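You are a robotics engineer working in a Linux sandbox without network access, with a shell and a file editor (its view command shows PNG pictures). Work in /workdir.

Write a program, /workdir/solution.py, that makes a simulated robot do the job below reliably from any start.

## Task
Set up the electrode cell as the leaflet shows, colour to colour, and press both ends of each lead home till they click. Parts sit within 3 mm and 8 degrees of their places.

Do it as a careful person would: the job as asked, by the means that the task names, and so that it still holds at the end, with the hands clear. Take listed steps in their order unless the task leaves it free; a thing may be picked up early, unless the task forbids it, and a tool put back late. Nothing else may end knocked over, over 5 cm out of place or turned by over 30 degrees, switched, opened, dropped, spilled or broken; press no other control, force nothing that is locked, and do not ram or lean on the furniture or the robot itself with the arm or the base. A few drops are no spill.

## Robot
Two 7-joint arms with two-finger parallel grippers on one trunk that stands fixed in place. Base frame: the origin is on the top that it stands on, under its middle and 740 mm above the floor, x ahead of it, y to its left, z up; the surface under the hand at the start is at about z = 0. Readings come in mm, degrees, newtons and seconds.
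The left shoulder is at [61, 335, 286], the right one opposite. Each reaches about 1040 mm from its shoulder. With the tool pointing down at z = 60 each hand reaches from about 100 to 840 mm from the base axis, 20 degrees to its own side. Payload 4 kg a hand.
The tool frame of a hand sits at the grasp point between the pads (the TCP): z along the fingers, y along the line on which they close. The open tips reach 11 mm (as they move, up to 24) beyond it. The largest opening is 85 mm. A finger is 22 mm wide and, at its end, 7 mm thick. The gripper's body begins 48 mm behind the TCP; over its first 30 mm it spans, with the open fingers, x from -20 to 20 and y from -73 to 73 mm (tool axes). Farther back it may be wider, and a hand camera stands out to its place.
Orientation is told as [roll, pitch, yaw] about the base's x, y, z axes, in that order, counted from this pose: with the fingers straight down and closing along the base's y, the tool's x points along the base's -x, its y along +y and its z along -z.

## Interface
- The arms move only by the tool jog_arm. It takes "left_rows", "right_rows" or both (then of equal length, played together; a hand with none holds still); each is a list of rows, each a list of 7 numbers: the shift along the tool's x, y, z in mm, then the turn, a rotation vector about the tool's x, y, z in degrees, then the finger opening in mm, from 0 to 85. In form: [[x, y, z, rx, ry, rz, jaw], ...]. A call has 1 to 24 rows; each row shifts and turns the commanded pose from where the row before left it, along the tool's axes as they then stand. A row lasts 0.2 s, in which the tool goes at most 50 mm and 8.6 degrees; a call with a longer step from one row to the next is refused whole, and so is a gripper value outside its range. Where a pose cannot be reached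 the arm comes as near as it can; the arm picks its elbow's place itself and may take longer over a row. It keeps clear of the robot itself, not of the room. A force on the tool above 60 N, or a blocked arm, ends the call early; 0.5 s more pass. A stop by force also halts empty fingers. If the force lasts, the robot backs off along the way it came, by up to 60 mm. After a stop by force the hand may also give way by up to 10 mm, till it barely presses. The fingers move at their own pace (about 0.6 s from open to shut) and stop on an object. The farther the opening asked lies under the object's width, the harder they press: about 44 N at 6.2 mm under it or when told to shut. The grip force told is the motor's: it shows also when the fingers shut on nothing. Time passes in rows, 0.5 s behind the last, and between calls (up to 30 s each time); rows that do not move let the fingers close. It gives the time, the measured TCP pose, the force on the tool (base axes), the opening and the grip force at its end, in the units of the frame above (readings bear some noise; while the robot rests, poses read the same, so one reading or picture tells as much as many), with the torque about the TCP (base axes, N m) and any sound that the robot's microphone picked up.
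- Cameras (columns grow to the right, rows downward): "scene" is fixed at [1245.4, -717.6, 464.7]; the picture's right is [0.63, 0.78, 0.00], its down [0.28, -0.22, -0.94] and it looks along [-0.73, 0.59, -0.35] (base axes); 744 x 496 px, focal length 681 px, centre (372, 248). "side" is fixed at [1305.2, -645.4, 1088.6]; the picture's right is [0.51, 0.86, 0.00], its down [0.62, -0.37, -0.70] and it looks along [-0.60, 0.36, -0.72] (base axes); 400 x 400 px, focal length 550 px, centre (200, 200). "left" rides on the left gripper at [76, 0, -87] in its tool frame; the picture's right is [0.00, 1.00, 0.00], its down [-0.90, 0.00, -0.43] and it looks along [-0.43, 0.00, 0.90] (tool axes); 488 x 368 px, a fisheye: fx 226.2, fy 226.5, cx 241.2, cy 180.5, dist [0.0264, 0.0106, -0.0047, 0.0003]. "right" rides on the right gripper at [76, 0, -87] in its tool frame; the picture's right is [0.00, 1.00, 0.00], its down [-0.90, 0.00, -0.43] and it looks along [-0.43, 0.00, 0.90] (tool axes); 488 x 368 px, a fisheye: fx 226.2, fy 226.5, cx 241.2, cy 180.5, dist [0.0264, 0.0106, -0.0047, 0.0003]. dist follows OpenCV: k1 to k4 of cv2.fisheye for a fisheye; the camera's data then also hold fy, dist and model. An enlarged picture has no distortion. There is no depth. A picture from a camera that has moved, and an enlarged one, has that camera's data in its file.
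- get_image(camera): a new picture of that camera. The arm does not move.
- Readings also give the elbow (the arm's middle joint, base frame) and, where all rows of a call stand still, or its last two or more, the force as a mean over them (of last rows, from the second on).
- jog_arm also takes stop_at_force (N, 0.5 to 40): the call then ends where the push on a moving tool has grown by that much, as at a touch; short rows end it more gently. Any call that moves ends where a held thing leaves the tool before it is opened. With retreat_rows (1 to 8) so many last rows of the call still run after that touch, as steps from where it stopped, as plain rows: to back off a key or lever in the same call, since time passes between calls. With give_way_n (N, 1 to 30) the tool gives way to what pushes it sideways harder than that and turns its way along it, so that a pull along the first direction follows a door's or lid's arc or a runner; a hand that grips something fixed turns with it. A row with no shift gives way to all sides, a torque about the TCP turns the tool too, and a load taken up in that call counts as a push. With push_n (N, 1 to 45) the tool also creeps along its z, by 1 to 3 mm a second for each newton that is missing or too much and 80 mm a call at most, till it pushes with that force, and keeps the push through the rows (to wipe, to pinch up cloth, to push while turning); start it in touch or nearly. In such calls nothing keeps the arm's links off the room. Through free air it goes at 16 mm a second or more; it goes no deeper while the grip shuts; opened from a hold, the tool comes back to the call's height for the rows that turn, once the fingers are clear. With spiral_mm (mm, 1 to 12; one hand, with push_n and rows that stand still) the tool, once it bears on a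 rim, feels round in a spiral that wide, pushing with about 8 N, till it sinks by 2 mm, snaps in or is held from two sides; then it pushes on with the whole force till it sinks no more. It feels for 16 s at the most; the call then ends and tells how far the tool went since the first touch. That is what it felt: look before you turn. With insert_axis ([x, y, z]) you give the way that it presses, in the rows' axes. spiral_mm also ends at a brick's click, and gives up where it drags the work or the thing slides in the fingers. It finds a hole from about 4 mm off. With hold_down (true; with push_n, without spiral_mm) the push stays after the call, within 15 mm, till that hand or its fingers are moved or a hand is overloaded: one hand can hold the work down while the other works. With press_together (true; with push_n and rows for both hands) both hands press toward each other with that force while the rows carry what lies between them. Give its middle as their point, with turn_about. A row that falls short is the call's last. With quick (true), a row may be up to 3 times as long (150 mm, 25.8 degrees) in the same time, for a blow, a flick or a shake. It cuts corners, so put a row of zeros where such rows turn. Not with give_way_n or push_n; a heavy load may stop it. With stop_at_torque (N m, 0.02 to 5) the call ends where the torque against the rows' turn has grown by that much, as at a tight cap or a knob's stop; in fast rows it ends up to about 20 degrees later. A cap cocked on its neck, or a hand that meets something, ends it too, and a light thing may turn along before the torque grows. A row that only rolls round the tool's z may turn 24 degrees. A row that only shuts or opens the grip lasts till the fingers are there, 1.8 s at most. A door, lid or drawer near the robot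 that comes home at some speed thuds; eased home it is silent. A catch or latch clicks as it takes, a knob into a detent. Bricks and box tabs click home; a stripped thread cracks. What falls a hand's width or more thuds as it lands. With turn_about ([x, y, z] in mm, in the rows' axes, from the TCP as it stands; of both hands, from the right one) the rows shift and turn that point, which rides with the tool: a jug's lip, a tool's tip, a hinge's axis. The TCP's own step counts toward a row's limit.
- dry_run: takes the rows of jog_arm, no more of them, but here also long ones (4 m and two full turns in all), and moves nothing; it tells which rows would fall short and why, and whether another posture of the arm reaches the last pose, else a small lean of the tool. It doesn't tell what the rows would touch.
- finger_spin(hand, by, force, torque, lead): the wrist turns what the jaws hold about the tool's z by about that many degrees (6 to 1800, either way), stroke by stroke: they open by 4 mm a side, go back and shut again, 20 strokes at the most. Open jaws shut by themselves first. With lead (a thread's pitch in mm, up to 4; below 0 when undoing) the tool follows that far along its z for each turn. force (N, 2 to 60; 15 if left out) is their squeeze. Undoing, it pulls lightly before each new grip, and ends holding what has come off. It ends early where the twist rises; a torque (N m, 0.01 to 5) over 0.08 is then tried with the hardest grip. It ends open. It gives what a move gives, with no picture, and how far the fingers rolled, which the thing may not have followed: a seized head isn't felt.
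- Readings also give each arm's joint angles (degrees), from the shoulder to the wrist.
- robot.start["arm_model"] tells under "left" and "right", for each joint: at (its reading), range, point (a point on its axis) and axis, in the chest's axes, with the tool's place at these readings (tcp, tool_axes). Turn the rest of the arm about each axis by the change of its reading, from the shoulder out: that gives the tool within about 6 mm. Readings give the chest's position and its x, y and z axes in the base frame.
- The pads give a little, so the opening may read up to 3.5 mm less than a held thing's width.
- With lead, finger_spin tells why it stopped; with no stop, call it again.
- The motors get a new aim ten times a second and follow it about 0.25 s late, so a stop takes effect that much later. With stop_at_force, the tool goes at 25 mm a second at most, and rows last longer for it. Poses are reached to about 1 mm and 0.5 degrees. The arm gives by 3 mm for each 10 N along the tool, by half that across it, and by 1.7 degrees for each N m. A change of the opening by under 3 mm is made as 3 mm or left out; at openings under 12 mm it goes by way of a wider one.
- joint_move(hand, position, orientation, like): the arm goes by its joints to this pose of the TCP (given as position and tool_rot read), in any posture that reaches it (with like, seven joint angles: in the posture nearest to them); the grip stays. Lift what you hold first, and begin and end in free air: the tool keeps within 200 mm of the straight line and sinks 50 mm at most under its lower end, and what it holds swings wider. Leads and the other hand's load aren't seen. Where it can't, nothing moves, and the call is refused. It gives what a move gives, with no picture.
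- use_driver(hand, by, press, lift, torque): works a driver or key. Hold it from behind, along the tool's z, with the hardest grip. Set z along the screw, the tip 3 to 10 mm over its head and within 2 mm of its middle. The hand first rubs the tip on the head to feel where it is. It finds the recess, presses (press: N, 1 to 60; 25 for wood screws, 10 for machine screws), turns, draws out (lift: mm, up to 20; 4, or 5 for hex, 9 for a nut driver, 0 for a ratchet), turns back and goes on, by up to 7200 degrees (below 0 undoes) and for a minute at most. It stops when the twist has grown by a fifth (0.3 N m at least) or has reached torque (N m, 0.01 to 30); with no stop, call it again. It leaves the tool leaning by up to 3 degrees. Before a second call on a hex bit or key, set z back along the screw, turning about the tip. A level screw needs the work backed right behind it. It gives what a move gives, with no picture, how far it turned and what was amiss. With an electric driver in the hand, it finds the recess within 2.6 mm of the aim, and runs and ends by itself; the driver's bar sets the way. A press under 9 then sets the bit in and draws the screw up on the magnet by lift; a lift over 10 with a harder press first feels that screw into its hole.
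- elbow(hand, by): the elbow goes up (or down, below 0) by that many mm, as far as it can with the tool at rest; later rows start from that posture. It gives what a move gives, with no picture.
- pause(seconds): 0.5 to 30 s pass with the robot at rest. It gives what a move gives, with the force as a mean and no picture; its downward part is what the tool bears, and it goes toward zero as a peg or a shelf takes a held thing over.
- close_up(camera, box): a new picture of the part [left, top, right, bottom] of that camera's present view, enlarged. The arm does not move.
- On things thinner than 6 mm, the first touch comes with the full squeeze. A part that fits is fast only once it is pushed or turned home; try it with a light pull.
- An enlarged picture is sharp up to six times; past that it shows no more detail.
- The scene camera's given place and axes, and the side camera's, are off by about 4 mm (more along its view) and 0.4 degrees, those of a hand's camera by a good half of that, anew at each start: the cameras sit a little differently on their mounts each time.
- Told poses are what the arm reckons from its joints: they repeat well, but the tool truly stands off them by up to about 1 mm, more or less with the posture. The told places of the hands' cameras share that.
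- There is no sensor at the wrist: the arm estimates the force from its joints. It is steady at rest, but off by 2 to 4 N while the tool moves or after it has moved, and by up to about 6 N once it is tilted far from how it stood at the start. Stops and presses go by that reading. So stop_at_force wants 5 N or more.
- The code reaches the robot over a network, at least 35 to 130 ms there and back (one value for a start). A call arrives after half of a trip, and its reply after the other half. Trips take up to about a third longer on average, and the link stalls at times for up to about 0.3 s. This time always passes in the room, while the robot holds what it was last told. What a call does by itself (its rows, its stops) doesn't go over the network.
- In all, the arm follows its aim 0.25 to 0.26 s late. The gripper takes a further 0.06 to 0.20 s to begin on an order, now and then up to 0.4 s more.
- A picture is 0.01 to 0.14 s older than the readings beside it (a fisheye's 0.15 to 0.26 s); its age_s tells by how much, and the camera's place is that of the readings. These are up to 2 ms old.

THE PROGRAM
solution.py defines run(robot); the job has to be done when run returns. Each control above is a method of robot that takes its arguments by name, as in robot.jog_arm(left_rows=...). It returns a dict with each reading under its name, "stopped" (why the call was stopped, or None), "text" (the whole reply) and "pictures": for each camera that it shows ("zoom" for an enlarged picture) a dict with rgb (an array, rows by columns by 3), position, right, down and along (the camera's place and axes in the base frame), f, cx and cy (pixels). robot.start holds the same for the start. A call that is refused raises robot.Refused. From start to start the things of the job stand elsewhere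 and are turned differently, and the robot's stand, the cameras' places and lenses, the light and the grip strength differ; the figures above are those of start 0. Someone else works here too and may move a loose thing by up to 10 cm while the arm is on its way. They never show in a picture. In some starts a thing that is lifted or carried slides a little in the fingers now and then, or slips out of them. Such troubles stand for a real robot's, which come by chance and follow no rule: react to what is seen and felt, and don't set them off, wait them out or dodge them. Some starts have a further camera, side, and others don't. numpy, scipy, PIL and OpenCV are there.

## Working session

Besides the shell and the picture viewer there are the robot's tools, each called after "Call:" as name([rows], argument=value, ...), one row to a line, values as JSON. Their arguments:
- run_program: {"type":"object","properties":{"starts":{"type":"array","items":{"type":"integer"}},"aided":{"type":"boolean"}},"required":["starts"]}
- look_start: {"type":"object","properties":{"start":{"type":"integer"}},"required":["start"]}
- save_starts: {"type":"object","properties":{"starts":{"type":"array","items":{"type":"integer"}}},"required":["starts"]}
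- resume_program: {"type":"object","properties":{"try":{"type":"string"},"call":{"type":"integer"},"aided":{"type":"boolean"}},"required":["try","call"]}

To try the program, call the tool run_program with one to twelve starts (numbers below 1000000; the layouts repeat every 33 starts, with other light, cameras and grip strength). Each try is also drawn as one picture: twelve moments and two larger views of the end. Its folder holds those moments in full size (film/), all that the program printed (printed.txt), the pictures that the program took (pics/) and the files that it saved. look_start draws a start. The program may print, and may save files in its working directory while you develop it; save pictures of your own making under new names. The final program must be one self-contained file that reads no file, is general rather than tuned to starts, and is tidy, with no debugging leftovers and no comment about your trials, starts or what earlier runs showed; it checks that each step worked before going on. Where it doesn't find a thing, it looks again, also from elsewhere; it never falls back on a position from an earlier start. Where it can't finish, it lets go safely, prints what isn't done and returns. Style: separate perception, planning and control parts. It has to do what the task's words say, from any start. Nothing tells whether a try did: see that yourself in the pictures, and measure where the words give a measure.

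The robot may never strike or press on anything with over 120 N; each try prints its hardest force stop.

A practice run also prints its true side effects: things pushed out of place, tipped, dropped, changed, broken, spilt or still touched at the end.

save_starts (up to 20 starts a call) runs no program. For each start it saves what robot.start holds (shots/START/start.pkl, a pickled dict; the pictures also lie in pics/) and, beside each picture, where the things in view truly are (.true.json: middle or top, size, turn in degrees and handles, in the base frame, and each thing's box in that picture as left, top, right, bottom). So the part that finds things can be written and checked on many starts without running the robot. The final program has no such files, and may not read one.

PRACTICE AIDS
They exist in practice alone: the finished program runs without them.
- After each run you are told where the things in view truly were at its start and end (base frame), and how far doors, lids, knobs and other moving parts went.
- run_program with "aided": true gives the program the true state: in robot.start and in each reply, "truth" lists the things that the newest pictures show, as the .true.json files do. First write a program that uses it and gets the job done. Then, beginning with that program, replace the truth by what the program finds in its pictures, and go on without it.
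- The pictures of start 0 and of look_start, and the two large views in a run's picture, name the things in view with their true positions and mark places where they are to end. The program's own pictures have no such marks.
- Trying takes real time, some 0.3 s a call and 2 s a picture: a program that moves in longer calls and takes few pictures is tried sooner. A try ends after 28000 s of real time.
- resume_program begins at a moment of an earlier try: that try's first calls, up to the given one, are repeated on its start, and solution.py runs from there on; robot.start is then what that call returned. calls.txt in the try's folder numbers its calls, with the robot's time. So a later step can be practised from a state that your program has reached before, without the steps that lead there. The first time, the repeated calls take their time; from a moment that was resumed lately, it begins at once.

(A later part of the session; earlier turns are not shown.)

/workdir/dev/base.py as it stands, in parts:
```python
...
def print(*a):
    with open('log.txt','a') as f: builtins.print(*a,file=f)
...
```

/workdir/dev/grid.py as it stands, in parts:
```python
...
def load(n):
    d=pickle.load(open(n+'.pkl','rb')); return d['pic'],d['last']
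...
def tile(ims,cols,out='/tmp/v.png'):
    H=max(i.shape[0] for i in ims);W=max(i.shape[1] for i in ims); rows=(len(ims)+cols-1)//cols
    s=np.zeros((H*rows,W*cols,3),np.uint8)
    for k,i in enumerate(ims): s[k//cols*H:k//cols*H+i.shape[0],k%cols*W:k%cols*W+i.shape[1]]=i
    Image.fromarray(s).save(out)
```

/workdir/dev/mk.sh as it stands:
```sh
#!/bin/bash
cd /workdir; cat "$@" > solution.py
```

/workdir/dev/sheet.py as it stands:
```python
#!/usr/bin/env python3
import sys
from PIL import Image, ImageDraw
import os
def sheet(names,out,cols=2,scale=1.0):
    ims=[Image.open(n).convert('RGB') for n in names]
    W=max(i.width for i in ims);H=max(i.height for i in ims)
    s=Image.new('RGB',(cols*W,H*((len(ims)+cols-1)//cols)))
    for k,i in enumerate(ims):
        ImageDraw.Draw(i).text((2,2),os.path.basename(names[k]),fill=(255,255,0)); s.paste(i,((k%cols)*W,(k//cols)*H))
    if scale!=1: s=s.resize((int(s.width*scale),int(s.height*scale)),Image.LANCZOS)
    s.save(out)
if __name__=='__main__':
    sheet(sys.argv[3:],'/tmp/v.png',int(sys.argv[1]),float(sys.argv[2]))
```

```bash
cd /workdir; cat runs/015_start0/log.txt | grep -v "potentiostat \[\[530.0, -118.0, 56.0\], 0.0" | tail -n +9| cut -c1-600
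```

```text
173.4 [560.5, -215.3, 66.6] F [1.1, -1.5, -1.3] o 12.1  []
174.9 [559.0, -208.6, 66.6] F [0.5, -2.1, -1.3] o 12.1 STOP []
   TRUE green plug [[559.0, -202.0, 48.0], 178.0, 90]
177.8 [558.6, -201.6, 67.5] F [0.4, -1.3, -3.0] o 12.1 STOP ['the right tool went since the first touch: [-0.6, 6.6, 0.3]']
['clock: 177.8', "right joints allow a turn about the tool's z of: [300.0, -150.0]", 'the right tool went since the first touch: [-0.6, 6.6, 0.3]', 'stopped in row 2 (right hand): it sank and bears again, or is held from two sides; the commanded pose is now the measured one']
   TRUE green plug [[558.0, -195.0, 48.0], -178.0, 90]
180.3 [558.2, -225.4, 67.4] F [0.6, -1.4, -1.9] o 12.1  []
   TRUE green plug [[558.0, -219.0, 48.0], 174.0, 90]
181.5 [557.5, -215.2, 66.7] F [3.3, -0.2, -3.0] o 12.1  []
182.9 [558.4, -207.2, 67.1] F [1.5, -0.8, -3.7] o 12.1 STOP []
   TRUE green plug [[558.0, -201.0, 48.0], -179.0, 90]
191.7 [558.2, -200.1, 67.9] F [-0.5, -1.7, -1.8] o 12.1 STOP ['the right tool went since the first touch: [0.1, 5.2, 0.3]']
['clock: 191.7', "right joints allow a turn about the tool's z of: [300.0, -150.0]", 'the right tool went since the first touch: [0.1, 5.2, 0.3]', 'stopped in row 2 (right hand): it sank and bears again, or is held from two sides; the commanded pose is now the measured one']
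   TRUE green plug [[558.0, -194.0, 48.0], -171.0, 89]
193.5 [558.4, -224.6, 67.9] F [1.5, 0.0, -1.8] o 12.1  []
   TRUE green plug [[558.0, -218.0, 49.0], 173.0, 90]
194.5 [554.8, -215.1, 67.5] F [1.8, -0.2, -3.1] o 12.1  []
195.8 [554.7, -209.3, 67.2] F [1.4, -1.8, -2.0] o 12.1 STOP []
   TRUE green plug [[555.0, -203.0, 48.0], 174.0, 90]
200.5 [558.2, -194.7, 68.2] F [0.2, -3.0, -1.8] o 12.1 STOP ['the right tool went since the first touch: [3.3, 15.0, 0.2]', 'heard: snap']
['clock: 200.5', "right joints allow a turn about the tool's z of: [300.0, -150.0]", 'the right tool went since the first touch: [3.3, 15.0, 0.2]', 'heard: snap', 'stopped in row 2 (right hand): it sank and bears again, or is held from two sides; the commanded pose is now the measured one']
   TRUE green plug [[558.0, -189.0, 49.0], -152.0, 88]
203.1 [558.2, -193.2, 67.1] F [1.5, -0.1, -3.1] o 12.1 STOP []
   TRUE green plug [[558.0, -189.0, 48.0], -176.0, 90]
204.3 [558.3, -193.7, 67.0] F [1.5, -0.7, -3.6] o 11.5 STOP []
   TRUE green plug [[558.0, -190.0, 48.0], -179.0, 90]
205.5 [558.2, -194.0, 68.0] F [2.3, -1.3, -2.7] o 20.5  []
206.6 [558.6, -194.0, 128.1] F [-0.6, -1.4, -2.3] o 20.5  []
   TRUE green plug [[558.0, -190.0, 48.0], -176.0, 90]
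```

```bash
cd /workdir; df -h . | tail -1; free -g | head -2; nproc; ls runs/015_start0/pics; cat runs/014_start0/pics/*zoom*.json | head -c 700; echo; python3 - <<'EOF'
import pickle,numpy as np,cv2,scipy
print(np.__version__,cv2.__version__,scipy.__version__)
m=pickle.load(open('/workdir/shots/0/start.pkl','rb'))
print(m['arm_model']['right']); print({k:v for k,v in m['pictures']['right'].items() if k!='rgb'})
EOF
python3 dev/sheet.py 4 0.6 $(for i in 1 2 3 4 5 6 7 8 9 10 11 12; do ls shots/$i/pics/*scene.png; done)
```

```text
/dev/vda        252G  1.8G   80G   3% /
               total        used        free      shared  buff/cache   available
Mem:               3           0           3           0           0           3
2
149_scene.json
149_scene.png
161_scene.json
161_scene.png
163_scene.json
163_scene.png
165_scene.json
165_scene.png
168_scene.json
168_scene.png
170_scene.json
170_scene.png
172_scene.json
172_scene.png
175_scene.json
175_scene.png
177_scene.json
177_scene.png
178_zoom.json
178_zoom.png
180_scene.json
180_scene.png
182_scene.json
182_scene.png
185_scene.json
185_scene.png
186_zoom.json
186_zoom.png
{"position": [697.5, -262.7, 161.7], "right": [0.5479, 0.8365, -0.0028], "down": [0.7551, -0.4931, 0.432], "along": [0.3599, -0.2389, -0.9019], "f": 863.1, "cx": 242.6, "cy": 266.3, "age_s": 0.2}{"position": [696.5, -262.4, 111.1], "right": [0.5403, 0.8415, -0.0029], "down": [0.7598, -0.4863, 0.4314], "along": [0.3617, -0.2353, -0.9022], "f": 600.6, "cx": 244.5, "cy": 143.4, "age_s": 0.218}{"position": [696.5, -262.3, 111.1], "right": [0.5405, 0.8414, -0.0029], "down": [0.7597, -0.4865, 0.4315], "along": [0.3617, -0.2354, -0.9021], "f": 600.6, "cx": 244.5, "cy": 143.4, "age_s": 0.209}{"position": [1245.4, -717.6, 464.7], "right": [0.6262, 0.7796, 0.0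], "down": [0.2752, -0.2211, -0.9356], "al
2.3.5 4.12.0 1.16.1
{'at': [111.27, -36.62, 75.01, 96.23, 35.27, 93.71, 142.89], 'range': [[-175.0, 175.0], [-126.0, 126.0], [-175.0, 175.0], [2.0, 145.0], [-175.0, 175.0], [-117.0, 117.0], [-175.0, 175.0]], 'point': [[60.0, -330.0, -128.3], [65.0, -328.0, 0.0], [116.5, -442.7, 168.9], [158.7, -555.6, 341.4], [321.4, -426.3, 358.9], [405.6, -362.5, 365.9], [405.7, -362.2, 198.5]], 'axis': [[0.0, 0.0, 1.0], [-0.9319, -0.3628, 0.0], [-0.2164, 0.5558, -0.8027], [-0.5223, 0.6287, 0.5762], [-0.7965, -0.601, -0.0662], [-0.6023, 0.7983, -0.0001], [-0.0012, -0.0008, 1.0]], 'slides': [False, False, False, False, False, False, False], 'tcp': [405.9, -362.1, 56.4], 'tool_axes': [[-1.0, 0.0012, -0.0012], [0.0012, 1.0, 0.0008], [0.0012, 0.0008, -1.0]]}
{'position': array([ 330.1, -362.9,  428.2]), 'right': array([2.e-04, 1.e+00, 1.e-04]), 'down': array([ 9.018e-01, -3.000e-04,  4.323e-01]), 'along': array([ 0.4323,  0.    , -0.9018]), 'f': 226.2, 'cx': 241.2, 'cy': 180.5, 'fy': 226.5, 'dist': array([ 0.0264,  0.0106, -0.0047,  0.0003]), 'model': 'fisheye', 'age_s': 0.208}
```

View /tmp/v.png

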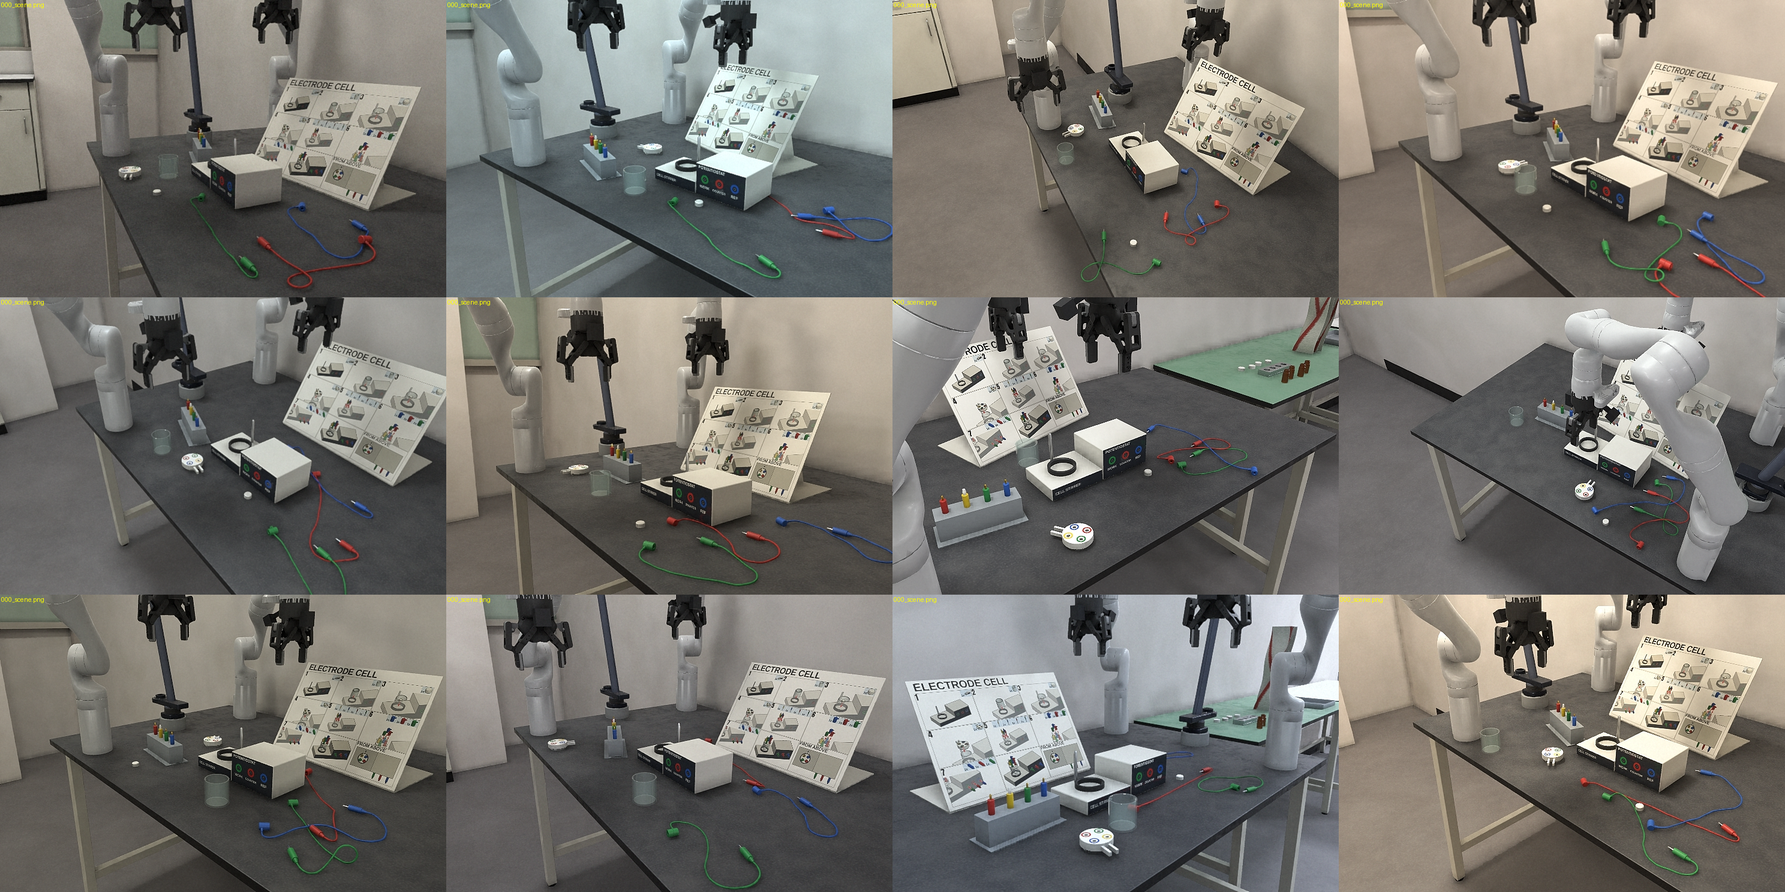

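```bash
mkdir -p /workdir/src; cd /workdir/src; cat > a_geometry.py <<'EOF'
"""Set up the electrode cell as its leaflet shows.

The glass goes into the ring, the magnet into the glass, the lid on top with its fork round the
rod, the gas tube and the electrodes into the holes of their colours, the connectors onto the
electrodes and the plugs into their sockets.

The file has five parts: geometry, perception, planning, control and the job itself.
Lengths are in mm, angles in degrees (joint angles in radians), poses are 4 x 4 matrices.
"""
import itertools

import cv2
import numpy as np
from scipy import ndimage
from scipy.spatial.transform import Rotation

# ======================================================================================
# Geometry
# ======================================================================================

X, Y, Z = np.eye(3)


class Trouble(Exception):
    """A step didn't work out; it may be tried again."""


def norm(v):
    return np.linalg.norm(v, axis=-1)


def dot(a, b):
    return (a * b).sum(-1, keepdims=True)


def unit(v):
    v = np.asarray(v, float)
    return v / np.maximum(norm(v), 1e-9)[..., None]


def angle(a, b):
    return np.degrees(np.arccos(np.clip(dot(unit(a), unit(b))[..., 0], -1, 1)))


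def heading(degrees, elevation=0.0):
    a, e = np.broadcast_arrays(np.radians(degrees), np.radians(elevation))
    return np.stack([np.cos(a) * np.cos(e), np.sin(a) * np.cos(e), np.sin(e)], -1)


def grid(*values):
    """All combinations of the values, as one flat array for each."""
    return [g.ravel() for g in np.meshgrid(*[np.asarray(v, float) for v in values], indexing="ij")]


def turn(axis, degrees):
    """Rotation matrices about a unit axis."""
    k = np.cross(np.eye(3), np.asarray(axis, float)[..., None, :])
    a = np.radians(degrees)[..., None, None]
    return np.eye(3) + np.sin(a) * k + (1 - np.cos(a)) * (k @ k)


def rotvec(R):
    return Rotation.from_matrix(R.reshape(-1, 3, 3)).as_rotvec(degrees=True).reshape(R.shape[:-1])


def frame(z, x):
    """The rotation with this z axis and an x axis as near as can be to the given one."""
    z = unit(z)
    x = unit(x - z * dot(np.asarray(x, float), z))
    return np.stack(np.broadcast_arrays(x, np.cross(z, x), z), -1)


def pose(p=(0, 0, 0), R=np.eye(3)):
    p = np.asarray(p, float)
    T = np.zeros(np.broadcast_shapes(p.shape[:-1], R.shape[:-2]) + (4, 4))
    T[..., :3, :3], T[..., :3, 3], T[..., 3, 3] = R, p, 1
    return T


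def spin(axis, degrees):
    return pose(R=turn(axis, degrees))


def origin(T):
    return T[..., :3, 3]


def axis(T, i):
    return T[..., :3, i]


def shifted(T, by):
    return pose(origin(T) + by, T[..., :3, :3])


def invert(T):
    R = T[..., :3, :3].swapaxes(-1, -2)
    return pose(-(R @ T[..., :3, 3:])[..., 0], R)


def carry(T, points):
    """Points, given in the frames T, in the frame that T is given in."""
    points = np.asarray(points, float)
    if points.ndim == 1:
        return T[..., :3, :3] @ points + origin(T)
    return points @ T[..., :3, :3].swapaxes(-1, -2) + origin(T)[..., None, :]


def gap(A, B):
    """Distance and angle between two poses."""
    D = invert(A) @ B
    return norm(origin(D)), norm(rotvec(D[..., :3, :3]))


def straight(A, B, step=45.0, twist=7.5):
    """Poses on the straight way from A (left out) to B."""
    distance, degrees = gap(A, B)
    count = int(max(1, np.ceil(distance / step), np.ceil(degrees / twist)))
    s = np.arange(1, count + 1) / count
    v = rotvec(A[:3, :3].T @ B[:3, :3])
    return pose(origin(A) + s[:, None] * (origin(B) - origin(A)), A[:3, :3] @ turn(unit(v), s * degrees))


def tip_reach(opening):
    """How far the fingertips lie beyond the TCP: they swing on links as they close."""
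    return np.sqrt(57.5 ** 2 - (opening / 2 - 5.7) ** 2) - 33.0


# The hand camera in the tool frame; its axes are the picture's right, its down and the view.
CAMERA = pose([76, 0, -87], frame([-0.431, 0, 0.902], Y))
EOF
cat > d_motion.py <<'EOF'


# ======================================================================================
# Planning
# ======================================================================================

class Arm:
    """Kinematics of one arm."""

    UPPER, FORE, WRIST = 421.0, 314.0, 310.0
    SWIVELS = np.array([0.0, -22, 22, -45, 45, -70, 70])

    def __init__(self, model, chest):
        self.limits = np.radians(model["range"])
        self.limits[3, 0] = np.radians(12)                # never quite stretched
        self.axes = unit(model["axis"]) @ chest[:3, :3].T
        self.points = carry(chest, model["point"])
        self.tool = chest @ pose(model["tcp"], np.array(model["tool_axes"]).T)
        self.tool, self.points, self.axes = self.forward(-np.radians(model["at"]))
        self.shoulder = np.r_[self.points[0, :2], self.points[1, 2]]
        self.base = frame(Z, np.cross(self.axes[1], Z))
        self.signs = np.sign([a @ self.base[:, 2 - i % 2] for i, a in enumerate(self.axes)])

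    def forward(self, q):
        """Tool pose, and a point and the direction of each joint's axis."""
        turns = turn(self.axes, np.degrees(q))
        joints = pose(self.points - (turns @ self.points[..., None])[..., 0], turns)
        T, points, axes = np.eye(4), [], []
        for i in range(7):
            T = T @ joints[..., i, :, :]
            points.append(carry(T, self.points[i]))
            axes.append(T[..., :3, :3] @ self.axes[i])
        return T @ self.tool, np.stack(points, -2), np.stack(axes, -2)

    def solve(self, T, q, rounds=4):
        """The joint angles nearest to q that reach T, and by how much they miss it."""
        for _ in range(rounds):
            now, points, axes = self.forward(q)
            error = np.r_[(origin(T) - origin(now)) / 300, np.radians(rotvec(T[:3, :3] @ now[:3, :3].T))]
            J = np.c_[np.cross(axes, origin(now) - points) / 300, axes].T
            step = J.T @ np.linalg.solve(J @ J.T + 3e-4 * np.eye(6), error)
            q = q + step * min(1.0, 0.3 / max(abs(step).max(), 1e-9))
        return q, 300 * norm(error)

    def slack(self, q):
        """Degrees from each joint to its nearer end."""
        return np.degrees(np.minimum(q - self.limits[:, 0], self.limits[:, 1] - q))

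    def follow(self, q, path, slack=3.0):
        """The joint angles along a path of poses, or None if the arm can't follow it."""
        slack = np.minimum(slack, self.slack(q) - 0.5)
        track = []
        for T in path:
            q, miss = self.solve(T, q, 3)
            if miss > 3 or (self.slack(q) < slack).any():
                return None
            track.append(q)
        return np.array(track)

    def postures(self, T):
        """Joint angles for each swivel of the elbow and either bend of the wrist; the elbows."""
        reach = (origin(T) - self.WRIST * axis(T, 2) - self.shoulder)[..., None, :] @ self.base
        length = norm(reach)[..., None]
        u = reach / length
        along = np.minimum((length ** 2 + self.UPPER ** 2 - self.FORE ** 2) / (2 * length), self.UPPER - 1e-3)
        up = unit(Z - u * u[..., 2:])
        swivel = np.radians(self.SWIVELS)[:, None]
        out = up * np.cos(swivel) + np.cross(u, up) * np.sin(swivel)
        elbow = u * along + out * np.sqrt(self.UPPER ** 2 - along ** 2)
        upper, fore = unit(elbow), unit(reach - elbow)
        hinge = unit(np.cross(out, u)) * self.signs[3]
        a1 = np.degrees(np.arctan2(upper[..., 1], upper[..., 0]))
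        a2, a4 = angle(upper, Z), angle(upper, fore) * self.signs[3]
        R = turn(Z, a1) @ turn(Y, a2)
        hinge = (hinge[..., None, :] @ R)[..., 0, :]
        a3 = np.degrees(np.arctan2(-hinge[..., 0], hinge[..., 1]))
        R = R @ turn(Z, a3) @ turn(Y, a4)
        back = abs(a3) > 110                              # the same place with the shoulder leaning back
        a1, a2, a3 = a1 + 180 * back, np.where(back, -a2, a2), a3 + 180 * back
        W = R.swapaxes(-1, -2) @ self.base.T @ T[..., None, :3, :3] @ self.tool[:3, :3].T @ self.base
        a5 = np.degrees(np.arctan2(W[..., 1, 2], W[..., 0, 2]))
        a6 = np.degrees(np.arccos(np.clip(W[..., 2, 2], -1, 1)))
        a7 = np.degrees(np.arctan2(W[..., 2, 1], -W[..., 2, 0]))
        q = np.concatenate([np.stack([a1, a2, a3, a4, a5, a6, a7], -1),
                            np.stack([a1, a2, a3, a4, a5 + 180, -a6, a7 + 180], -1)], -2)
        return np.radians((q * self.signs + 180) % 360 - 180), elbow @ self.base.T + self.shoulder

    def links(self, elbow, wrist):
        """Spheres round the upper arm and the forearm."""
        s = np.linspace(0, 1, 6)[:-1, None]
        elbow, wrist = elbow[..., None, :], wrist[..., None, :]
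        parts = np.broadcast_arrays(elbow + 0.7 * s * (self.shoulder - elbow), elbow + (s + 0.1) * (wrist - elbow))
        return np.concatenate(parts, -2), 65.0

    def spheres(self, q):
        T, points, _ = self.forward(q)
        return self.links(points[..., 3, :], origin(T) - self.WRIST * axis(T, 2))

    def best_postures(self, stations, world):
        """For rows of poses, each to be passed in one posture: its joint angles and its cost."""
        q, elbow = self.postures(stations)
        slack = self.slack(q).min(1)
        wrist = origin(stations) - self.WRIST * axis(stations, 2)
        room = np.tile(world.clearance(*self.links(elbow, wrist[..., None, :])).min(1), 2)
        cost = (np.exp(-np.maximum(slack, 0) / 12).sum(-1) * 3 + np.tile(abs(self.SWIVELS), 2) / 45
                + (abs(q[:, 0, :, 4]) / 2.5) ** 4 + np.exp(-np.maximum(room, 0) / 25))
        cost[(slack.min(-1) < 6) | (room < 0) | (np.ptp(q, axis=1).max(-1) > 1.2)] = np.inf
        best, rows = cost.argmin(1), np.arange(len(q))
        return q[rows, 0, best], cost[rows, best]


def hand_spheres(opening, load=None):
    """Spheres that cover gripper, camera, wrist and what is held: centres (tool frame), radii."""
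    face, tip = opening / 2, tip_reach(opening)
    knuckle, corner = (face + 7.5, tip - 44.5), (face + 25.5, tip - 51)
    crank = np.array([55.2, -63.5]) + opening / 85 * np.array([6.9, -23.8])
    rows = []
    for start, end, count, xs, radius in [
            ((face + 3.5, tip - 3.5), (face + 3.5, tip - 34), 6, (-7.5, 0, 7.5), 3.5),
            ((face + 9.5, tip - 10.5), (face + 9.5, tip - 38), 5, (-3, 3), 4.2),
            (knuckle, corner, 3, (-7, 7), 9), (corner, crank, 4, (-6, 6), 11),
            (crank, (30.6, -83.5), 2, (0,), 17), (knuckle, (13.2, -77.5), 3, (-12, 12), 10)]:
        for y, z in np.linspace(start, end, count):
            rows += [(x, side * y, z, radius) for x in xs for side in (-1, 1)]
    rows += [(0, y, -82, 25) for y in (-20, 20)] + [(0, 0, z, 49) for z in (-122, -150)]
    rows += [(0, 0, z, 58) for z in (-190, -230, -270, -310)]
    rows += [(-41, y, z, 20) for y in (-7, 7) for z in (-99, -113)] + [(79, 0, -102, 27), (52, 0, -115, 22)]
    rows = np.array(rows) if load is None else np.r_[rows, load]
    return rows[:, :3], rows[:, 3]


class Obstacles:
    """The table top and a list of solids: (pose, half sizes, whether it is a cylinder about z)."""

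    def __init__(self, solids):
        self.solids = solids

    def distance(self, points, within=130.0):
        flat = points.reshape(-1, 3)
        distance = flat[:, 2].copy()
        x, y, z = np.ascontiguousarray(flat.T)
        for T, half, is_round in self.solids:
            (cx, cy, cz), (ex, ey, ez) = origin(T), abs(T[:3, :3]) @ half + within
            near = np.flatnonzero((abs(x - cx) < ex) & (abs(y - cy) < ey) & (abs(z - cz) < ez))
            local = abs((flat[near] - origin(T)) @ T[:3, :3])
            if is_round:
                a = b = np.hypot(local[:, 0], local[:, 1]) - half[0]
            else:
                a, b = local[:, 0] - half[0], local[:, 1] - half[1]
            c = local[:, 2] - half[2]
            outside = np.maximum(a, 0) ** 2 + np.maximum(c, 0) ** 2 + (0 if is_round else np.maximum(b, 0) ** 2)
            inside = np.minimum(np.maximum(np.maximum(a, b), c), 0)
            distance[near] = np.minimum(distance[near], np.sqrt(outside) + inside)
        return distance.reshape(points.shape[:-1])

    def clearance(self, centres, radii):
        return (self.distance(centres, np.max(radii) + 40) - radii).min(-1)

    def room(self, tools, spheres):
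        """How far the hand keeps from everything at these poses."""
        return self.clearance(carry(tools, spheres[0]), spheres[1])

    def in_sight(self, eyes, target, spare=18.0):
        """Whether nothing stands between the eyes and a target, its near surroundings aside."""
        reach = norm(eyes - target)[..., None, None]
        steps = spare + np.linspace(0, 1, 24)[:, None] ** 1.5 * (reach - spare)
        return self.clearance(target + unit(eyes - target)[..., None, :] * steps, 7.0) > 0


def swing(A, B, s, long_way):
    """Rotations between those of two poses: the tool's z swings over while it rolls evenly."""
    hinge, degrees = unit(np.cross(axis(A, 2), axis(B, 2))), angle(axis(A, 2), axis(B, 2))
    rest = (turn(hinge, degrees) @ A[:3, :3]).T @ B[:3, :3]
    roll = np.degrees(np.arctan2(rest[1, 0], rest[0, 0]))
    roll -= 360 * np.sign(roll) * long_way
    return turn(hinge, s * degrees) @ A[:3, :3] @ turn(Z, s * roll), degrees + abs(roll)


def raised(T, height):
    return shifted(T, Z * max(0.0, height - T[2, 3]))


def plan_route(arm, world, spheres, start, q, stations, posture):
    """Ways to the first of the stations, from where the arm can go on through the others.

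    Each way is a list of legs: (poses, None) for rows, (pose, joint angles) for a joint move.
    """
    goal = stations[0]
    onward = np.concatenate([[goal]] + [straight(a, b) for a, b in zip(stations, stations[1:])])
    need = np.minimum(12.0, world.room(np.array([start, goal]), spheres) - 1)
    lowest = min(start[2, 3], goal[2, 3])
    heights = [lowest] + [h for h in (110, 160, 200, 240, 290, 350, 420, 480) if h > lowest + 15]

    def clear(tools, track=None):
        from_ends = norm(origin(tools)[:, None] - origin(np.array([start, goal])))
        wanted = np.minimum(12.0, (need + 0.15 * from_ends).min(1))
        return ((world.room(tools, spheres) >= wanted).all()
                and (track is None or world.clearance(*arm.spheres(track)).min() > -8))

    def vertical(A, B):
        return straight(A, B, 20) if gap(A, B)[0] > 1e-6 else np.zeros((0, 4, 4))

    for long_way in (False, True):
        tries = 0
        for height in heights:
            A, B = raised(start, height), raised(goal, height)
            count = int(np.ceil(max(1, gap(A, B)[0] / 21, swing(A, B, 1.0, long_way)[1] / 4)))
            s = np.arange(1, count + 1) / count
            across = pose(origin(A) + s[:, None] * (origin(B) - origin(A)), swing(A, B, s, long_way)[0])
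            legs = [vertical(start, A), across, vertical(B, goal)]
            if tries < 2 and clear(np.concatenate(legs)):
                tries += 1
                rows = np.concatenate([leg[::-2][::-1] for leg in legs])
                track = arm.follow(q, np.concatenate([rows, onward]))
                if track is not None and world.clearance(*arm.spheres(track)).min() > -8:
                    yield [(rows, None)]
                    break
    for height in heights:
        A, B = raised(start, height), raised(goal, height)
        up, down = vertical(start, A), vertical(B, goal)
        rise, sink = arm.follow(q, [start, *up]), arm.follow(arm.solve(goal, posture)[0], [goal, *vertical(goal, B)])
        if rise is None or sink is None:
            continue
        track = np.linspace(rise[-1], sink[-1], 49)
        tools = arm.forward(track)[0]
        if clear(np.concatenate([up, tools[1:-1], down]), track):
            chord = np.linspace(origin(A), origin(B), 49)
            wide = norm(origin(tools) - chord).max() > 140 or tools[:, 2, 3].min() < min(A[2, 3], B[2, 3]) - 35
            hops = [(tools[i], track[i]) for i in (16, 32) if wide] + [(B, sink[-1])]
            yield [(up, None), *hops, (down, None)]


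def plan_view(arm, world, q, target, distance, steepness=(90, 75, 60), avoid=(), toward=None):
    """Hand poses and postures to see a target from, best first, and not along the ways to avoid."""
    bearing, elevation, roll = grid(np.arange(0, 360, 30), steepness, np.arange(0, 360, 30))
    way = heading(bearing, elevation)
    cost = abs(elevation - steepness[0]) / 25
    keep = world.in_sight(target + way * distance, target) & ((elevation < 90) | (bearing == 0))
    for other in avoid:
        keep &= angle(way, other) > 28
    if toward is not None:
        keep &= angle(way, toward) < 65
        cost += angle(way, toward) / 20
    way, roll, cost = way[keep], roll[keep], cost[keep]
    R = frame(-way, X) @ turn(Z, roll) @ turn(Y, 17.0 if distance < 300 else 3.0)
    tools = pose(target + way * distance - R @ origin(CAMERA), R)
    room = world.room(tools, hand_spheres(85))
    tools, cost = tools[room > 14], cost[room > 14]
    if not len(tools):
        return []
    postures, strain = arm.best_postures(tools[:, None], world)
    cost += strain + abs(postures - q).max(-1) * 1.2
    return [(tools[i], postures[i]) for i in np.argsort(cost)[:4] if np.isfinite(cost[i])]
EOF
cd /workdir; cat > /tmp/t1.py <<'EOF'
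import pickle,time
exec(open('/workdir/src/a_geometry.py').read()); exec(open('/workdir/src/d_motion.py').read())
m=pickle.load(open('/workdir/shots/0/start.pkl','rb'))
chest=pose(m['chest position'],np.array(m['chest axes']).T)
print(tip_reach(np.array([0,15,20,56,60,85.])))
for h in('right','left'):
    A=Arm(m['arm_model'][h],chest); print(A.signs,A.shoulder,np.round(A.points))
    q=np.radians(m[h+'_joint angles']); print(np.round(A.forward(q)[0],2),m[h+'_position'])
    rng=np.random.default_rng(0); qs=rng.uniform(-1,1,(5,7))*[1,.5,.5,.5,1,1,2.5]+[0,.5,0,1.5,0,.8,0]
    T=A.forward(qs)[0]; P,E=A.postures(T); print(np.round(gap(A.forward(P)[0],T[:,None])[0].max(1)),np.round(gap(A.forward(P)[0],T[:,None])[1].max(1),1))
    W=Obstacles([])
    t=time.time(); v=plan_view(A,W,q,np.array([520,-170,0.]),520); print(time.time()-t,[np.round(np.degrees(p)) for _,p in v][:2],np.round(v[0][0],2))
    t=time.time(); r=next(plan_route(A,W,hand_spheres(85),A.forward(q)[0],q,[v[0][0]],v[0][1])); print(time.time()-t,[(np.shape(a),b is None) for a,b in r])
print(len(hand_spheres(20)[1]))
EOF
python3 /tmp/t1.py
```

```text
[24.21678076 24.47181918 24.33899197 19.99962264 19.11295424 11.18155724]
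[ 1.  1. -1.  1. -1.  1. -1.] [  60.132 -329.976  285.8  ] [[  60. -330.  158.]
 [  60. -335.  286.]
 [  60. -342.  496.]
 [  60. -335.  707.]
 [  60. -329.  915.]
 [  60. -329. 1021.]
 [  60. -329. 1188.]]
[[  -1.      0.      0.    406.35]
 [   0.      1.      0.   -361.79]
 [  -0.      0.     -1.    342.42]
 [   0.      0.      0.      1.  ]] [406.2, -362.0, 341.9]
[19. 17. 20. 17. 17.] [0. 0. 0. 0. 0.]
0.00786280632019043 [array([30.,  4.,  0., 83., 10., 84., 61.]), array([28., 10.,  0., 74., 10., 88., 93.])] [[-1.0000e-02  9.7000e-01  2.2000e-01  4.2381e+02]
 [ 1.0000e+00  3.0000e-02 -8.0000e-02 -1.8518e+02]
 [-8.0000e-02  2.2000e-01 -9.7000e-01  4.2399e+02]
 [ 0.0000e+00  0.0000e+00  0.0000e+00  1.0000e+00]]
0.012847900390625 [((13, 4, 4), True)]
[-1.  1.  1.  1.  1.  1.  1.] [ 59.868 330.024 285.8  ] [[  60.  330.  158.]
 [  60.  335.  286.]
 [  60.  342.  496.]
 [  60.  335.  707.]
 [  60.  329.  915.]
 [  60.  329. 1021.]
 [  60.  329. 1188.]]
[[ -1.    -0.     0.   535.61]
 [ -0.     1.     0.    90.35]
 [ -0.     0.    -1.   285.96]
 [  0.     0.     0.     1.  ]] [535.4, 90.2, 285.5]
[19. 17. 20. 17. 17.] [0. 0. 0. 0. 0.]
0.0075490474700927734 [array([ 33.,  32.,   0.,  46.,  -9.,  90., 115.]), array([ 44.,  30.,   0.,  47.,   1.,  90., 105.])] [[-8.6000e-01 -5.0000e-01  8.0000e-02  5.2573e+02]
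 [-5.0000e-01  8.3000e-01 -2.5000e-01 -3.7260e+01]
 [ 5.0000e-02 -2.6000e-01 -9.6000e-01  4.1424e+02]
 [ 0.0000e+00  0.0000e+00  0.0000e+00  1.0000e+00]]
0.006563425064086914 [((6, 4, 4), True)]
114
```

```bash
cd /workdir/src; cat > b_view.py <<'EOF'


# ======================================================================================
# Perception
# ======================================================================================

class View:
    """A picture with its camera."""

    def __init__(self, picture, correction=np.eye(4), tool=None, opening=None):
        self.rgb, self.tool, self.opening = picture["rgb"], tool, opening
        self.camera = pose(picture["position"], frame(picture["along"], picture["right"])) @ correction
        self.eye = origin(self.camera)
        self.focal = np.array([picture["f"], picture.get("fy", picture["f"])])
        self.centre = np.array([picture["cx"], picture["cy"]])
        self.dist = picture.get("dist") if picture.get("model") == "fisheye" else None

    def project(self, points):
        return project((points - self.eye) @ self.camera[:3, :3], self.focal, self.centre, self.dist)


def project(v, focal, centre, dist):
    """Pixel places of points in a camera's frame."""
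    if dist is None:
        return centre + focal * v[..., :2] / np.maximum(v[..., 2:], 1e-3)
    r = np.maximum(np.hypot(v[..., :1], v[..., 1:2]), 1e-9)
    t = np.arctan2(r, v[..., 2:])
    return centre + focal * v[..., :2] / r * t * np.polyval([*dist[::-1], 1], t * t)
EOF
cat > f_hand.py <<'EOF'


# ======================================================================================
# Control
# ======================================================================================

DOWN = np.diag([-1.0, 1.0, -1.0])       # the tool's axes at roll = pitch = yaw = 0


class Link:
    """The robot, with its newest reply."""

    def __init__(self, robot):
        self.robot, self.reply = robot, robot.start

    def call(self, control, **arguments):
        try:
            self.reply = getattr(self.robot, control)(**arguments)
        except self.robot.Refused as refusal:
            raise Trouble(f"{control} was refused: {refusal}") from None
        return self.reply


class Hand:
    """One arm with its gripper and camera."""

    def __init__(self, link, name):
        start = link.robot.start
        self.link, self.name = link, name
        self.arm = Arm(start["arm_model"][name], pose(start["chest position"], np.array(start["chest axes"]).T))
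        self.lens = start["pictures"][name]
        self.correction = np.eye(4)     # from the camera's told place to its true one
        self.aim = self.pose            # the commanded pose
        self.jaw = min(self.opening, 85.0)
        self.load = None                # spheres round what is held

    def reading(self, what):
        return self.link.reply[f"{self.name}_{what}"]

    @property
    def pose(self):
        R = Rotation.from_euler("xyz", self.reading("tool_rot"), degrees=True).as_matrix()
        return pose(self.reading("position"), R @ DOWN)

    @property
    def joints(self):
        return np.radians(self.reading("joint angles"))

    @property
    def opening(self):
        return self.reading("opening")

    def spheres(self):
        return hand_spheres(self.opening, self.load)

    def solids(self):
        """This arm as an obstacle for the other."""
        tool, points, _ = self.arm.forward(self.joints)
        chain = [points[1], points[3], points[5], origin(tool)]
        return [(pose((a + b) / 2, frame(b - a, [0.3, 0.9, 0.1])), np.array([r, r, norm(b - a) / 2 + 40]), True)
                for a, b, r in zip(chain, chain[1:], (60, 60, 95))]

    def jog(self, rows, **options):
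        rows = [[float(v) for v in row] + [float(self.jaw)] for row in rows]
        return self.link.call("jog_arm", **{f"{self.name}_rows": rows}, **options)

    def follow(self, path, **options):
        """Go through these poses; tells whether the arm got to the last one."""
        for first in range(0, len(path), 24):
            poses = np.array([self.aim, *path[first:first + 24]])
            steps = invert(poses[:-1]) @ poses[1:]
            reply = self.jog(np.c_[origin(steps), rotvec(steps[:, :3, :3])], **options)
            if reply["stopped"] or "out of reach" in reply["text"]:
                self.aim = self.pose
                return False
            self.aim = poses[-1]
        return True

    def go(self, goal, step=45.0, **options):
        return self.follow(straight(self.aim, goal, step), **options)

    def rest(self, seconds=0.5):
        self.link.call("pause", seconds=seconds)

    def grip(self, jaw):
        self.jaw = float(np.clip(jaw, 0, 85))
        self.jog([np.zeros(6)])

    def joint_move(self, goal, posture):
        angles = Rotation.from_matrix(goal[:3, :3] @ DOWN).as_euler("xyz", degrees=True)
        reply = self.link.call("joint_move", hand=self.name, position=origin(goal).tolist(),
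                               orientation=angles.tolist(), like=np.degrees(posture).tolist())
        arrived = not reply["stopped"] and max(gap(self.pose, goal)) < 6
        self.aim = goal if arrived else self.pose
        return arrived

    def travel(self, world, stations, posture):
        """Go clear of everything to the first of the stations."""
        for _ in range(3):
            start, spheres = self.aim, self.spheres()
            for legs in plan_route(self.arm, world, spheres, start, self.joints, stations, posture):
                try:
                    if all(self.follow(T) if like is None else self.joint_move(T, like) for T, like in legs):
                        return
                except Trouble:
                    pass
                if self.link.reply["stopped"]:
                    raise Trouble("the arm was stopped on its way")
                if gap(start, self.aim)[0] > 0:
                    break
            else:
                break
        raise Trouble(f"the {self.name} hand finds no way")

    def view(self, picture):
        return View(picture, self.correction, self.pose, self.opening)

    def wide_picture(self):
        return self.view(self.link.call("get_image", camera=self.name)["pictures"][self.name])

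    def picture(self, target, radius):
        """An enlarged picture of a ball round the target."""
        lens, v = self.lens, carry(invert(self.pose @ CAMERA), target)
        middle = project(v, np.array([lens["f"], lens["fy"]]), np.array([lens["cx"], lens["cy"]]), lens["dist"])
        half, size = lens["f"] * np.arctan(radius / norm(v)), np.array(lens["rgb"].shape[1::-1])
        middle = np.clip(middle, min(half, 60), size - min(half, 60))
        box = np.r_[np.maximum(middle - half, 0), np.minimum(middle + half, size)]
        reply = self.link.call("close_up", camera=self.name, box=[int(round(b)) for b in box])
        return self.view(reply["pictures"]["zoom"])
EOF
cd /workdir; cat > dev/dbg.py <<'EOF'


# ---- dev harness ----
import pickle, builtins, time, os
def log(*a):
    with open('log.txt','a') as f: builtins.print(*a,file=f)
TAG=['']; COUNT=[0]; TRUTH={}
_call=Link.call
def call(self,control,**kw):
    try: r=_call(self,control,**kw)
    except Trouble as e:
        log('  REFUSED',e); raise
    COUNT[0]+=1
    for t in r.get('truth',[]) or []: TRUTH[t['name']]=t
    extra=[x[:150] for x in r['text'].split('\n') if x and not x.startswith(('left_','right_','chest','clock','right joints','left joints'))] if control not in('get_image','close_up') else []
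    h=kw.get('hand') or ('left' if 'left_rows' in kw else 'right')
    if control in('jog_arm','joint_move'):
        opts={k:(np.round(v,2).tolist() if k=='insert_axis' else v) for k,v in kw.items() if k not in('left_rows','right_rows','hand','position','orientation','like')}
        log(f"  #{COUNT[0]} t{r['clock']} {control[:5]} {h[0]}{len(kw.get(h+'_rows',[]))}",r[h+'_position'],np.round(r[h+'_tool_rot']).astype(int).tolist(),'q',np.round(r[h+'_joint angles']).astype(int).tolist(),'F',r[h+'_force'],'o',r[h+'_opening'],opts or '',extra or '')
    return r
Link.call=call
def dump(self,picture,v):
    n=f"v{COUNT[0]:04d}_{TAG[0]}"
    os.makedirs('v',exist_ok=True)
    pic={k:x for k,x in picture.items() if k!='rgb'}; pic['png']=cv2.imencode('.png',picture['rgb'][...,::-1],[cv2.IMWRITE_PNG_COMPRESSION,1])[1]
    pickle.dump(dict(pic=pic,hand=self.name,tool=v.tool,opening=v.opening,correction=self.correction,truth=dict(TRUTH),clock=self.link.reply['clock']),open('v/'+n+'.pkl','wb'))
    v.name=n
_view=Hand.view
def view(self,picture):
    v=_view(self,picture); dump(self,picture,v); return v
Hand.view=view
EOF
cat > dev/s1.py <<'EOF'

def run(robot):
    link=Link(robot); hands={n:Hand(link,n) for n in('left','right')}
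    for t in robot.start.get('truth',[]): TRUTH[t['name']]=t
    fixed=[(pose([60,s*330,165]),np.array([52,52,170.]),True) for s in(-1,1)]+[(pose([0,0,75]),np.array([75,75,75.]),True),(pose([0,0,500]),np.array([30,30,500.]),True)]
    slab=[(pose([650,0,0]),np.array([500,600,270.]),False)]
    for h in hands.values():
        h.go(raised(h.aim,400))
    def park(h,o):
        T=pose([330,np.sign(h.arm.shoulder[1])*350,480],DOWN@turn(Z,90)); W=Obstacles(fixed+slab+o.solids())
        c=pose(origin(T),DOWN@turn(Z,np.arange(0,360,30.))); q,cost=h.arm.best_postures(c[:,None],W); i=np.argmin(cost+abs(q-h.joints).max(-1))
        h.travel(W,[c[i]],q[i])
    L,R=hands['left'],hands['right']
    for h,o in((L,R),(R,L)):
        if h is L: park(R,L)
        for s in(-1,1):
            TAG[0]='finger'; h.picture(carry(h.pose,[5,s*48,-8]),28)
        for x in(860,520,180):
            t=np.array([x,np.sign(h.arm.shoulder[1])*170,0.])
            t0=time.process_time()
            T,q=plan_view(h.arm,Obstacles(fixed+o.solids()),h.joints,t,520)[0]
            h.travel(Obstacles(fixed+slab+o.solids()),[T],q); log('cpu',time.process_time()-t0,np.round(np.degrees(q)))
            h.rest(); TAG[0]='wide'; h.wide_picture(); TAG[0]='tile'; h.picture(t,260)
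        if h is L: park(L,R)
EOF
dev/mk.sh src/a_geometry.py src/b_view.py src/d_motion.py src/f_hand.py dev/dbg.py dev/s1.py
```

```text
(no output)
```

Call:
run_program(starts=[0,8], aided=true)

```text
start 0: the program crashed; ended at 7 s after 4 calls; force stops 0; side effects: none; picture: runs/016_start0/film.png
truly, at the start (base frame, mm): glass cell middle [675.0, -281.0, 30.0], turned 177.0 degrees; stirring magnet middle [312.0, -171.0, 6.0], turned -155.0 degrees; cell lid middle [380.0, -289.0, 11.0], turned 134.0 degrees; green electrode middle [270.0, -76.0, 51.0], turned -32.0 degrees; red electrode middle [202.0, -34.0, 51.0], turned -32.0 degrees; blue electrode middle [304.0, -97.0, 51.0], turned -32.0 degrees; yellow gas tube middle [236.0, -55.0, 52.0], turned -32.0 degrees; green connector middle [736.0, -252.0, 9.0], turned 146.0 degrees; green plug middle [756.0, -300.0, 6.0], turned -123.0 degrees; red connector middle [509.0, -264.0, 8.0], turned 164.0 degrees; red plug middle [690.0, -210.0, 6.0], turned -94.0 degrees; blue connector middle [919.0, -57.0, 8.0], turned -164.0 degrees; blue plug middle [847.0, -91.0, 6.0], turned 88.0 degrees; leaflet middle [422.0, 162.0, 133.0], turned 5.0 degrees; potentiostat middle [530.0, -118.0, 56.0], turned 0.0 degrees; electrode holder middle [253.0, -65.0, 27.0], turned -32.0 degrees
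truly, at the end (base frame, mm): glass cell middle [675.0, -281.0, 30.0], turned 177.0 degrees; stirring magnet middle [312.0, -171.0, 6.0], turned -155.0 degrees; cell lid middle [380.0, -289.0, 11.0], turned 134.0 degrees; green electrode middle [270.0, -76.0, 51.0], turned -32.0 degrees; red electrode middle [202.0, -34.0, 51.0], turned -32.0 degrees; blue electrode middle [304.0, -97.0, 51.0], turned -32.0 degrees; yellow gas tube middle [236.0, -55.0, 52.0], turned -32.0 degrees; green connector middle [736.0, -252.0, 9.0], turned 146.0 degrees; green plug middle [756.0, -300.0, 6.0], turned -123.0 degrees; red connector middle [509.0, -264.0, 8.0], turned 164.0 degrees; red plug middle [690.0, -210.0, 6.0], turned -94.0 degrees; blue connector middle [919.0, -57.0, 8.0], turned -164.0 degrees; blue plug middle [847.0, -91.0, 6.0], turned 88.0 degrees; leaflet middle [422.0, 162.0, 133.0], turned 5.0 degrees; potentiostat middle [530.0, -118.0, 56.0], turned 0.0 degrees
Traceback (most recent call last):
  File "solution.py", line 588, in run
    TAG[0]='finger'; h.picture(carry(h.pose,[5,s*48,-8]),28)
                     ~~~~~~~~~^^^^^^^^^^^^^^^^^^^^^^^^^^^^^^
  File "solution.py", line 540, in picture
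    return self.view(reply["pictures"]["zoom"])
           ~~~~~~~~~^^^^^^^^^^^^^^^^^^^^^^^^^^^
  File "solution.py", line 570, in view
    v=_view(self,picture); dump(self,picture,v); return v
  File "solution.py", line 527, in view
    return View(picture, self.correction, self.pose, self.opening)
                                          ^^^^^^^^^
  File "solution.py", line 453, in pose
    R = Rotation.from_euler("xyz", self.reading("tool_rot"), degrees=True).as_matrix()
                                   ~~~~~~~~~~~~^^^^^^^^^^^^
  File "solution.py", line 449, in reading
    return self.link.reply[f"{self.name}_{what}"]
           ~~~~~~~~~~~~~~~^^^^^^^^^^^^^^^^^^^^^^^
KeyError: 'left_tool_rot'

start 8: the program crashed; ended at 5 s after 4 calls; force stops 0; side effects: none; picture: runs/016_start8/film.png
truly, at the start (base frame, mm): glass cell middle [864.0, 135.0, 30.0], turned 52.0 degrees; stirring magnet middle [332.0, 349.0, 6.0], turned -173.0 degrees; cell lid middle [448.0, 279.0, 11.0], turned -178.0 degrees; green electrode middle [716.0, 38.0, 51.0], turned -178.0 degrees; red electrode middle [796.0, 41.0, 51.0], turned -178.0 degrees; blue electrode middle [676.0, 36.0, 51.0], turned -178.0 degrees; yellow gas tube middle [756.0, 39.0, 52.0], turned -178.0 degrees; green connector middle [273.0, 114.0, 8.0], turned -150.0 degrees; green plug middle [276.0, 250.0, 6.0], turned 96.0 degrees; red connector middle [212.0, 363.0, 8.0], turned 0.0 degrees; red plug middle [274.0, 164.0, 6.0], turned 89.0 degrees; blue connector middle [379.0, 329.0, 7.0], turned -119.0 degrees; blue plug middle [252.0, 67.0, 6.0], turned -69.0 degrees; leaflet middle [392.0, -95.0, 133.0], turned 170.0 degrees; potentiostat middle [470.0, 118.0, 56.0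], turned 180.0 degrees; blue lead middle [258.0, 186.0, 4.0]
truly, at the end (base frame, mm): glass cell middle [864.0, 135.0, 30.0], turned 52.0 degrees; stirring magnet middle [332.0, 349.0, 6.0], turned -173.0 degrees; cell lid middle [448.0, 279.0, 11.0], turned -178.0 degrees; green electrode middle [716.0, 38.0, 51.0], turned -178.0 degrees; red electrode middle [796.0, 41.0, 51.0], turned -178.0 degrees; blue electrode middle [676.0, 36.0, 51.0], turned -178.0 degrees; yellow gas tube middle [756.0, 39.0, 52.0], turned -178.0 degrees; green connector middle [273.0, 114.0, 8.0], turned -150.0 degrees; green plug middle [276.0, 250.0, 6.0], turned 96.0 degrees; red connector middle [212.0, 363.0, 8.0], turned 0.0 degrees; red plug middle [274.0, 164.0, 6.0], turned 89.0 degrees; blue connector middle [379.0, 329.0, 7.0], turned -119.0 degrees; blue plug middle [252.0, 67.0, 6.0], turned -69.0 degrees; potentiostat middle [470.0, 118.0, 56.0], turned 180.0 degrees
Traceback (most recent call last):
  File "solution.py", line 588, in run
    TAG[0]='finger'; h.picture(carry(h.pose,[5,s*48,-8]),28)
                     ~~~~~~~~~^^^^^^^^^^^^^^^^^^^^^^^^^^^^^^
  File "solution.py", line 540, in picture
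    return self.view(reply["pictures"]["zoom"])
           ~~~~~~~~~^^^^^^^^^^^^^^^^^^^^^^^^^^^
  File "solution.py", line 570, in view
    v=_view(self,picture); dump(self,picture,v); return v
  File "solution.py", line 527, in view
    return View(picture, self.correction, self.pose, self.opening)
                                          ^^^^^^^^^
  File "solution.py", line 453, in pose
    R = Rotation.from_euler("xyz", self.reading("tool_rot"), degrees=True).as_matrix()
                                   ~~~~~~~~~~~~^^^^^^^^^^^^
  File "solution.py", line 449, in reading
    return self.link.reply[f"{self.name}_{what}"]
           ~~~~~~~~~~~~~~~^^^^^^^^^^^^^^^^^^^^^^^
KeyError: 'left_tool_rot'
```

```bash
cd /workdir; cut -c1-200 runs/016_start0/log.txt
```

```text
  #1 t1.2 jog_a l3 [535.3, 90.2, 400.3] [0, 0, 0] q [15, 35, -30, 44, 17, 104, 144] F [-2.3, -0.7, 0.6] o 85.2  
  #2 t2.3 jog_a r2 [406.1, -362.3, 400.6] [0, 0, 0] q [112, -34, 73, 86, 33, 102, 146] F [1.5, -1.2, -1.6] o 85.2  
  #3 t6.8 jog_a r19 [330.0, -350.9, 479.8] [0, 0, -150] q [58, -10, 50, 80, 8, 106, 24] F [-0.1, -1.4, -3.0] o 85.2  
```

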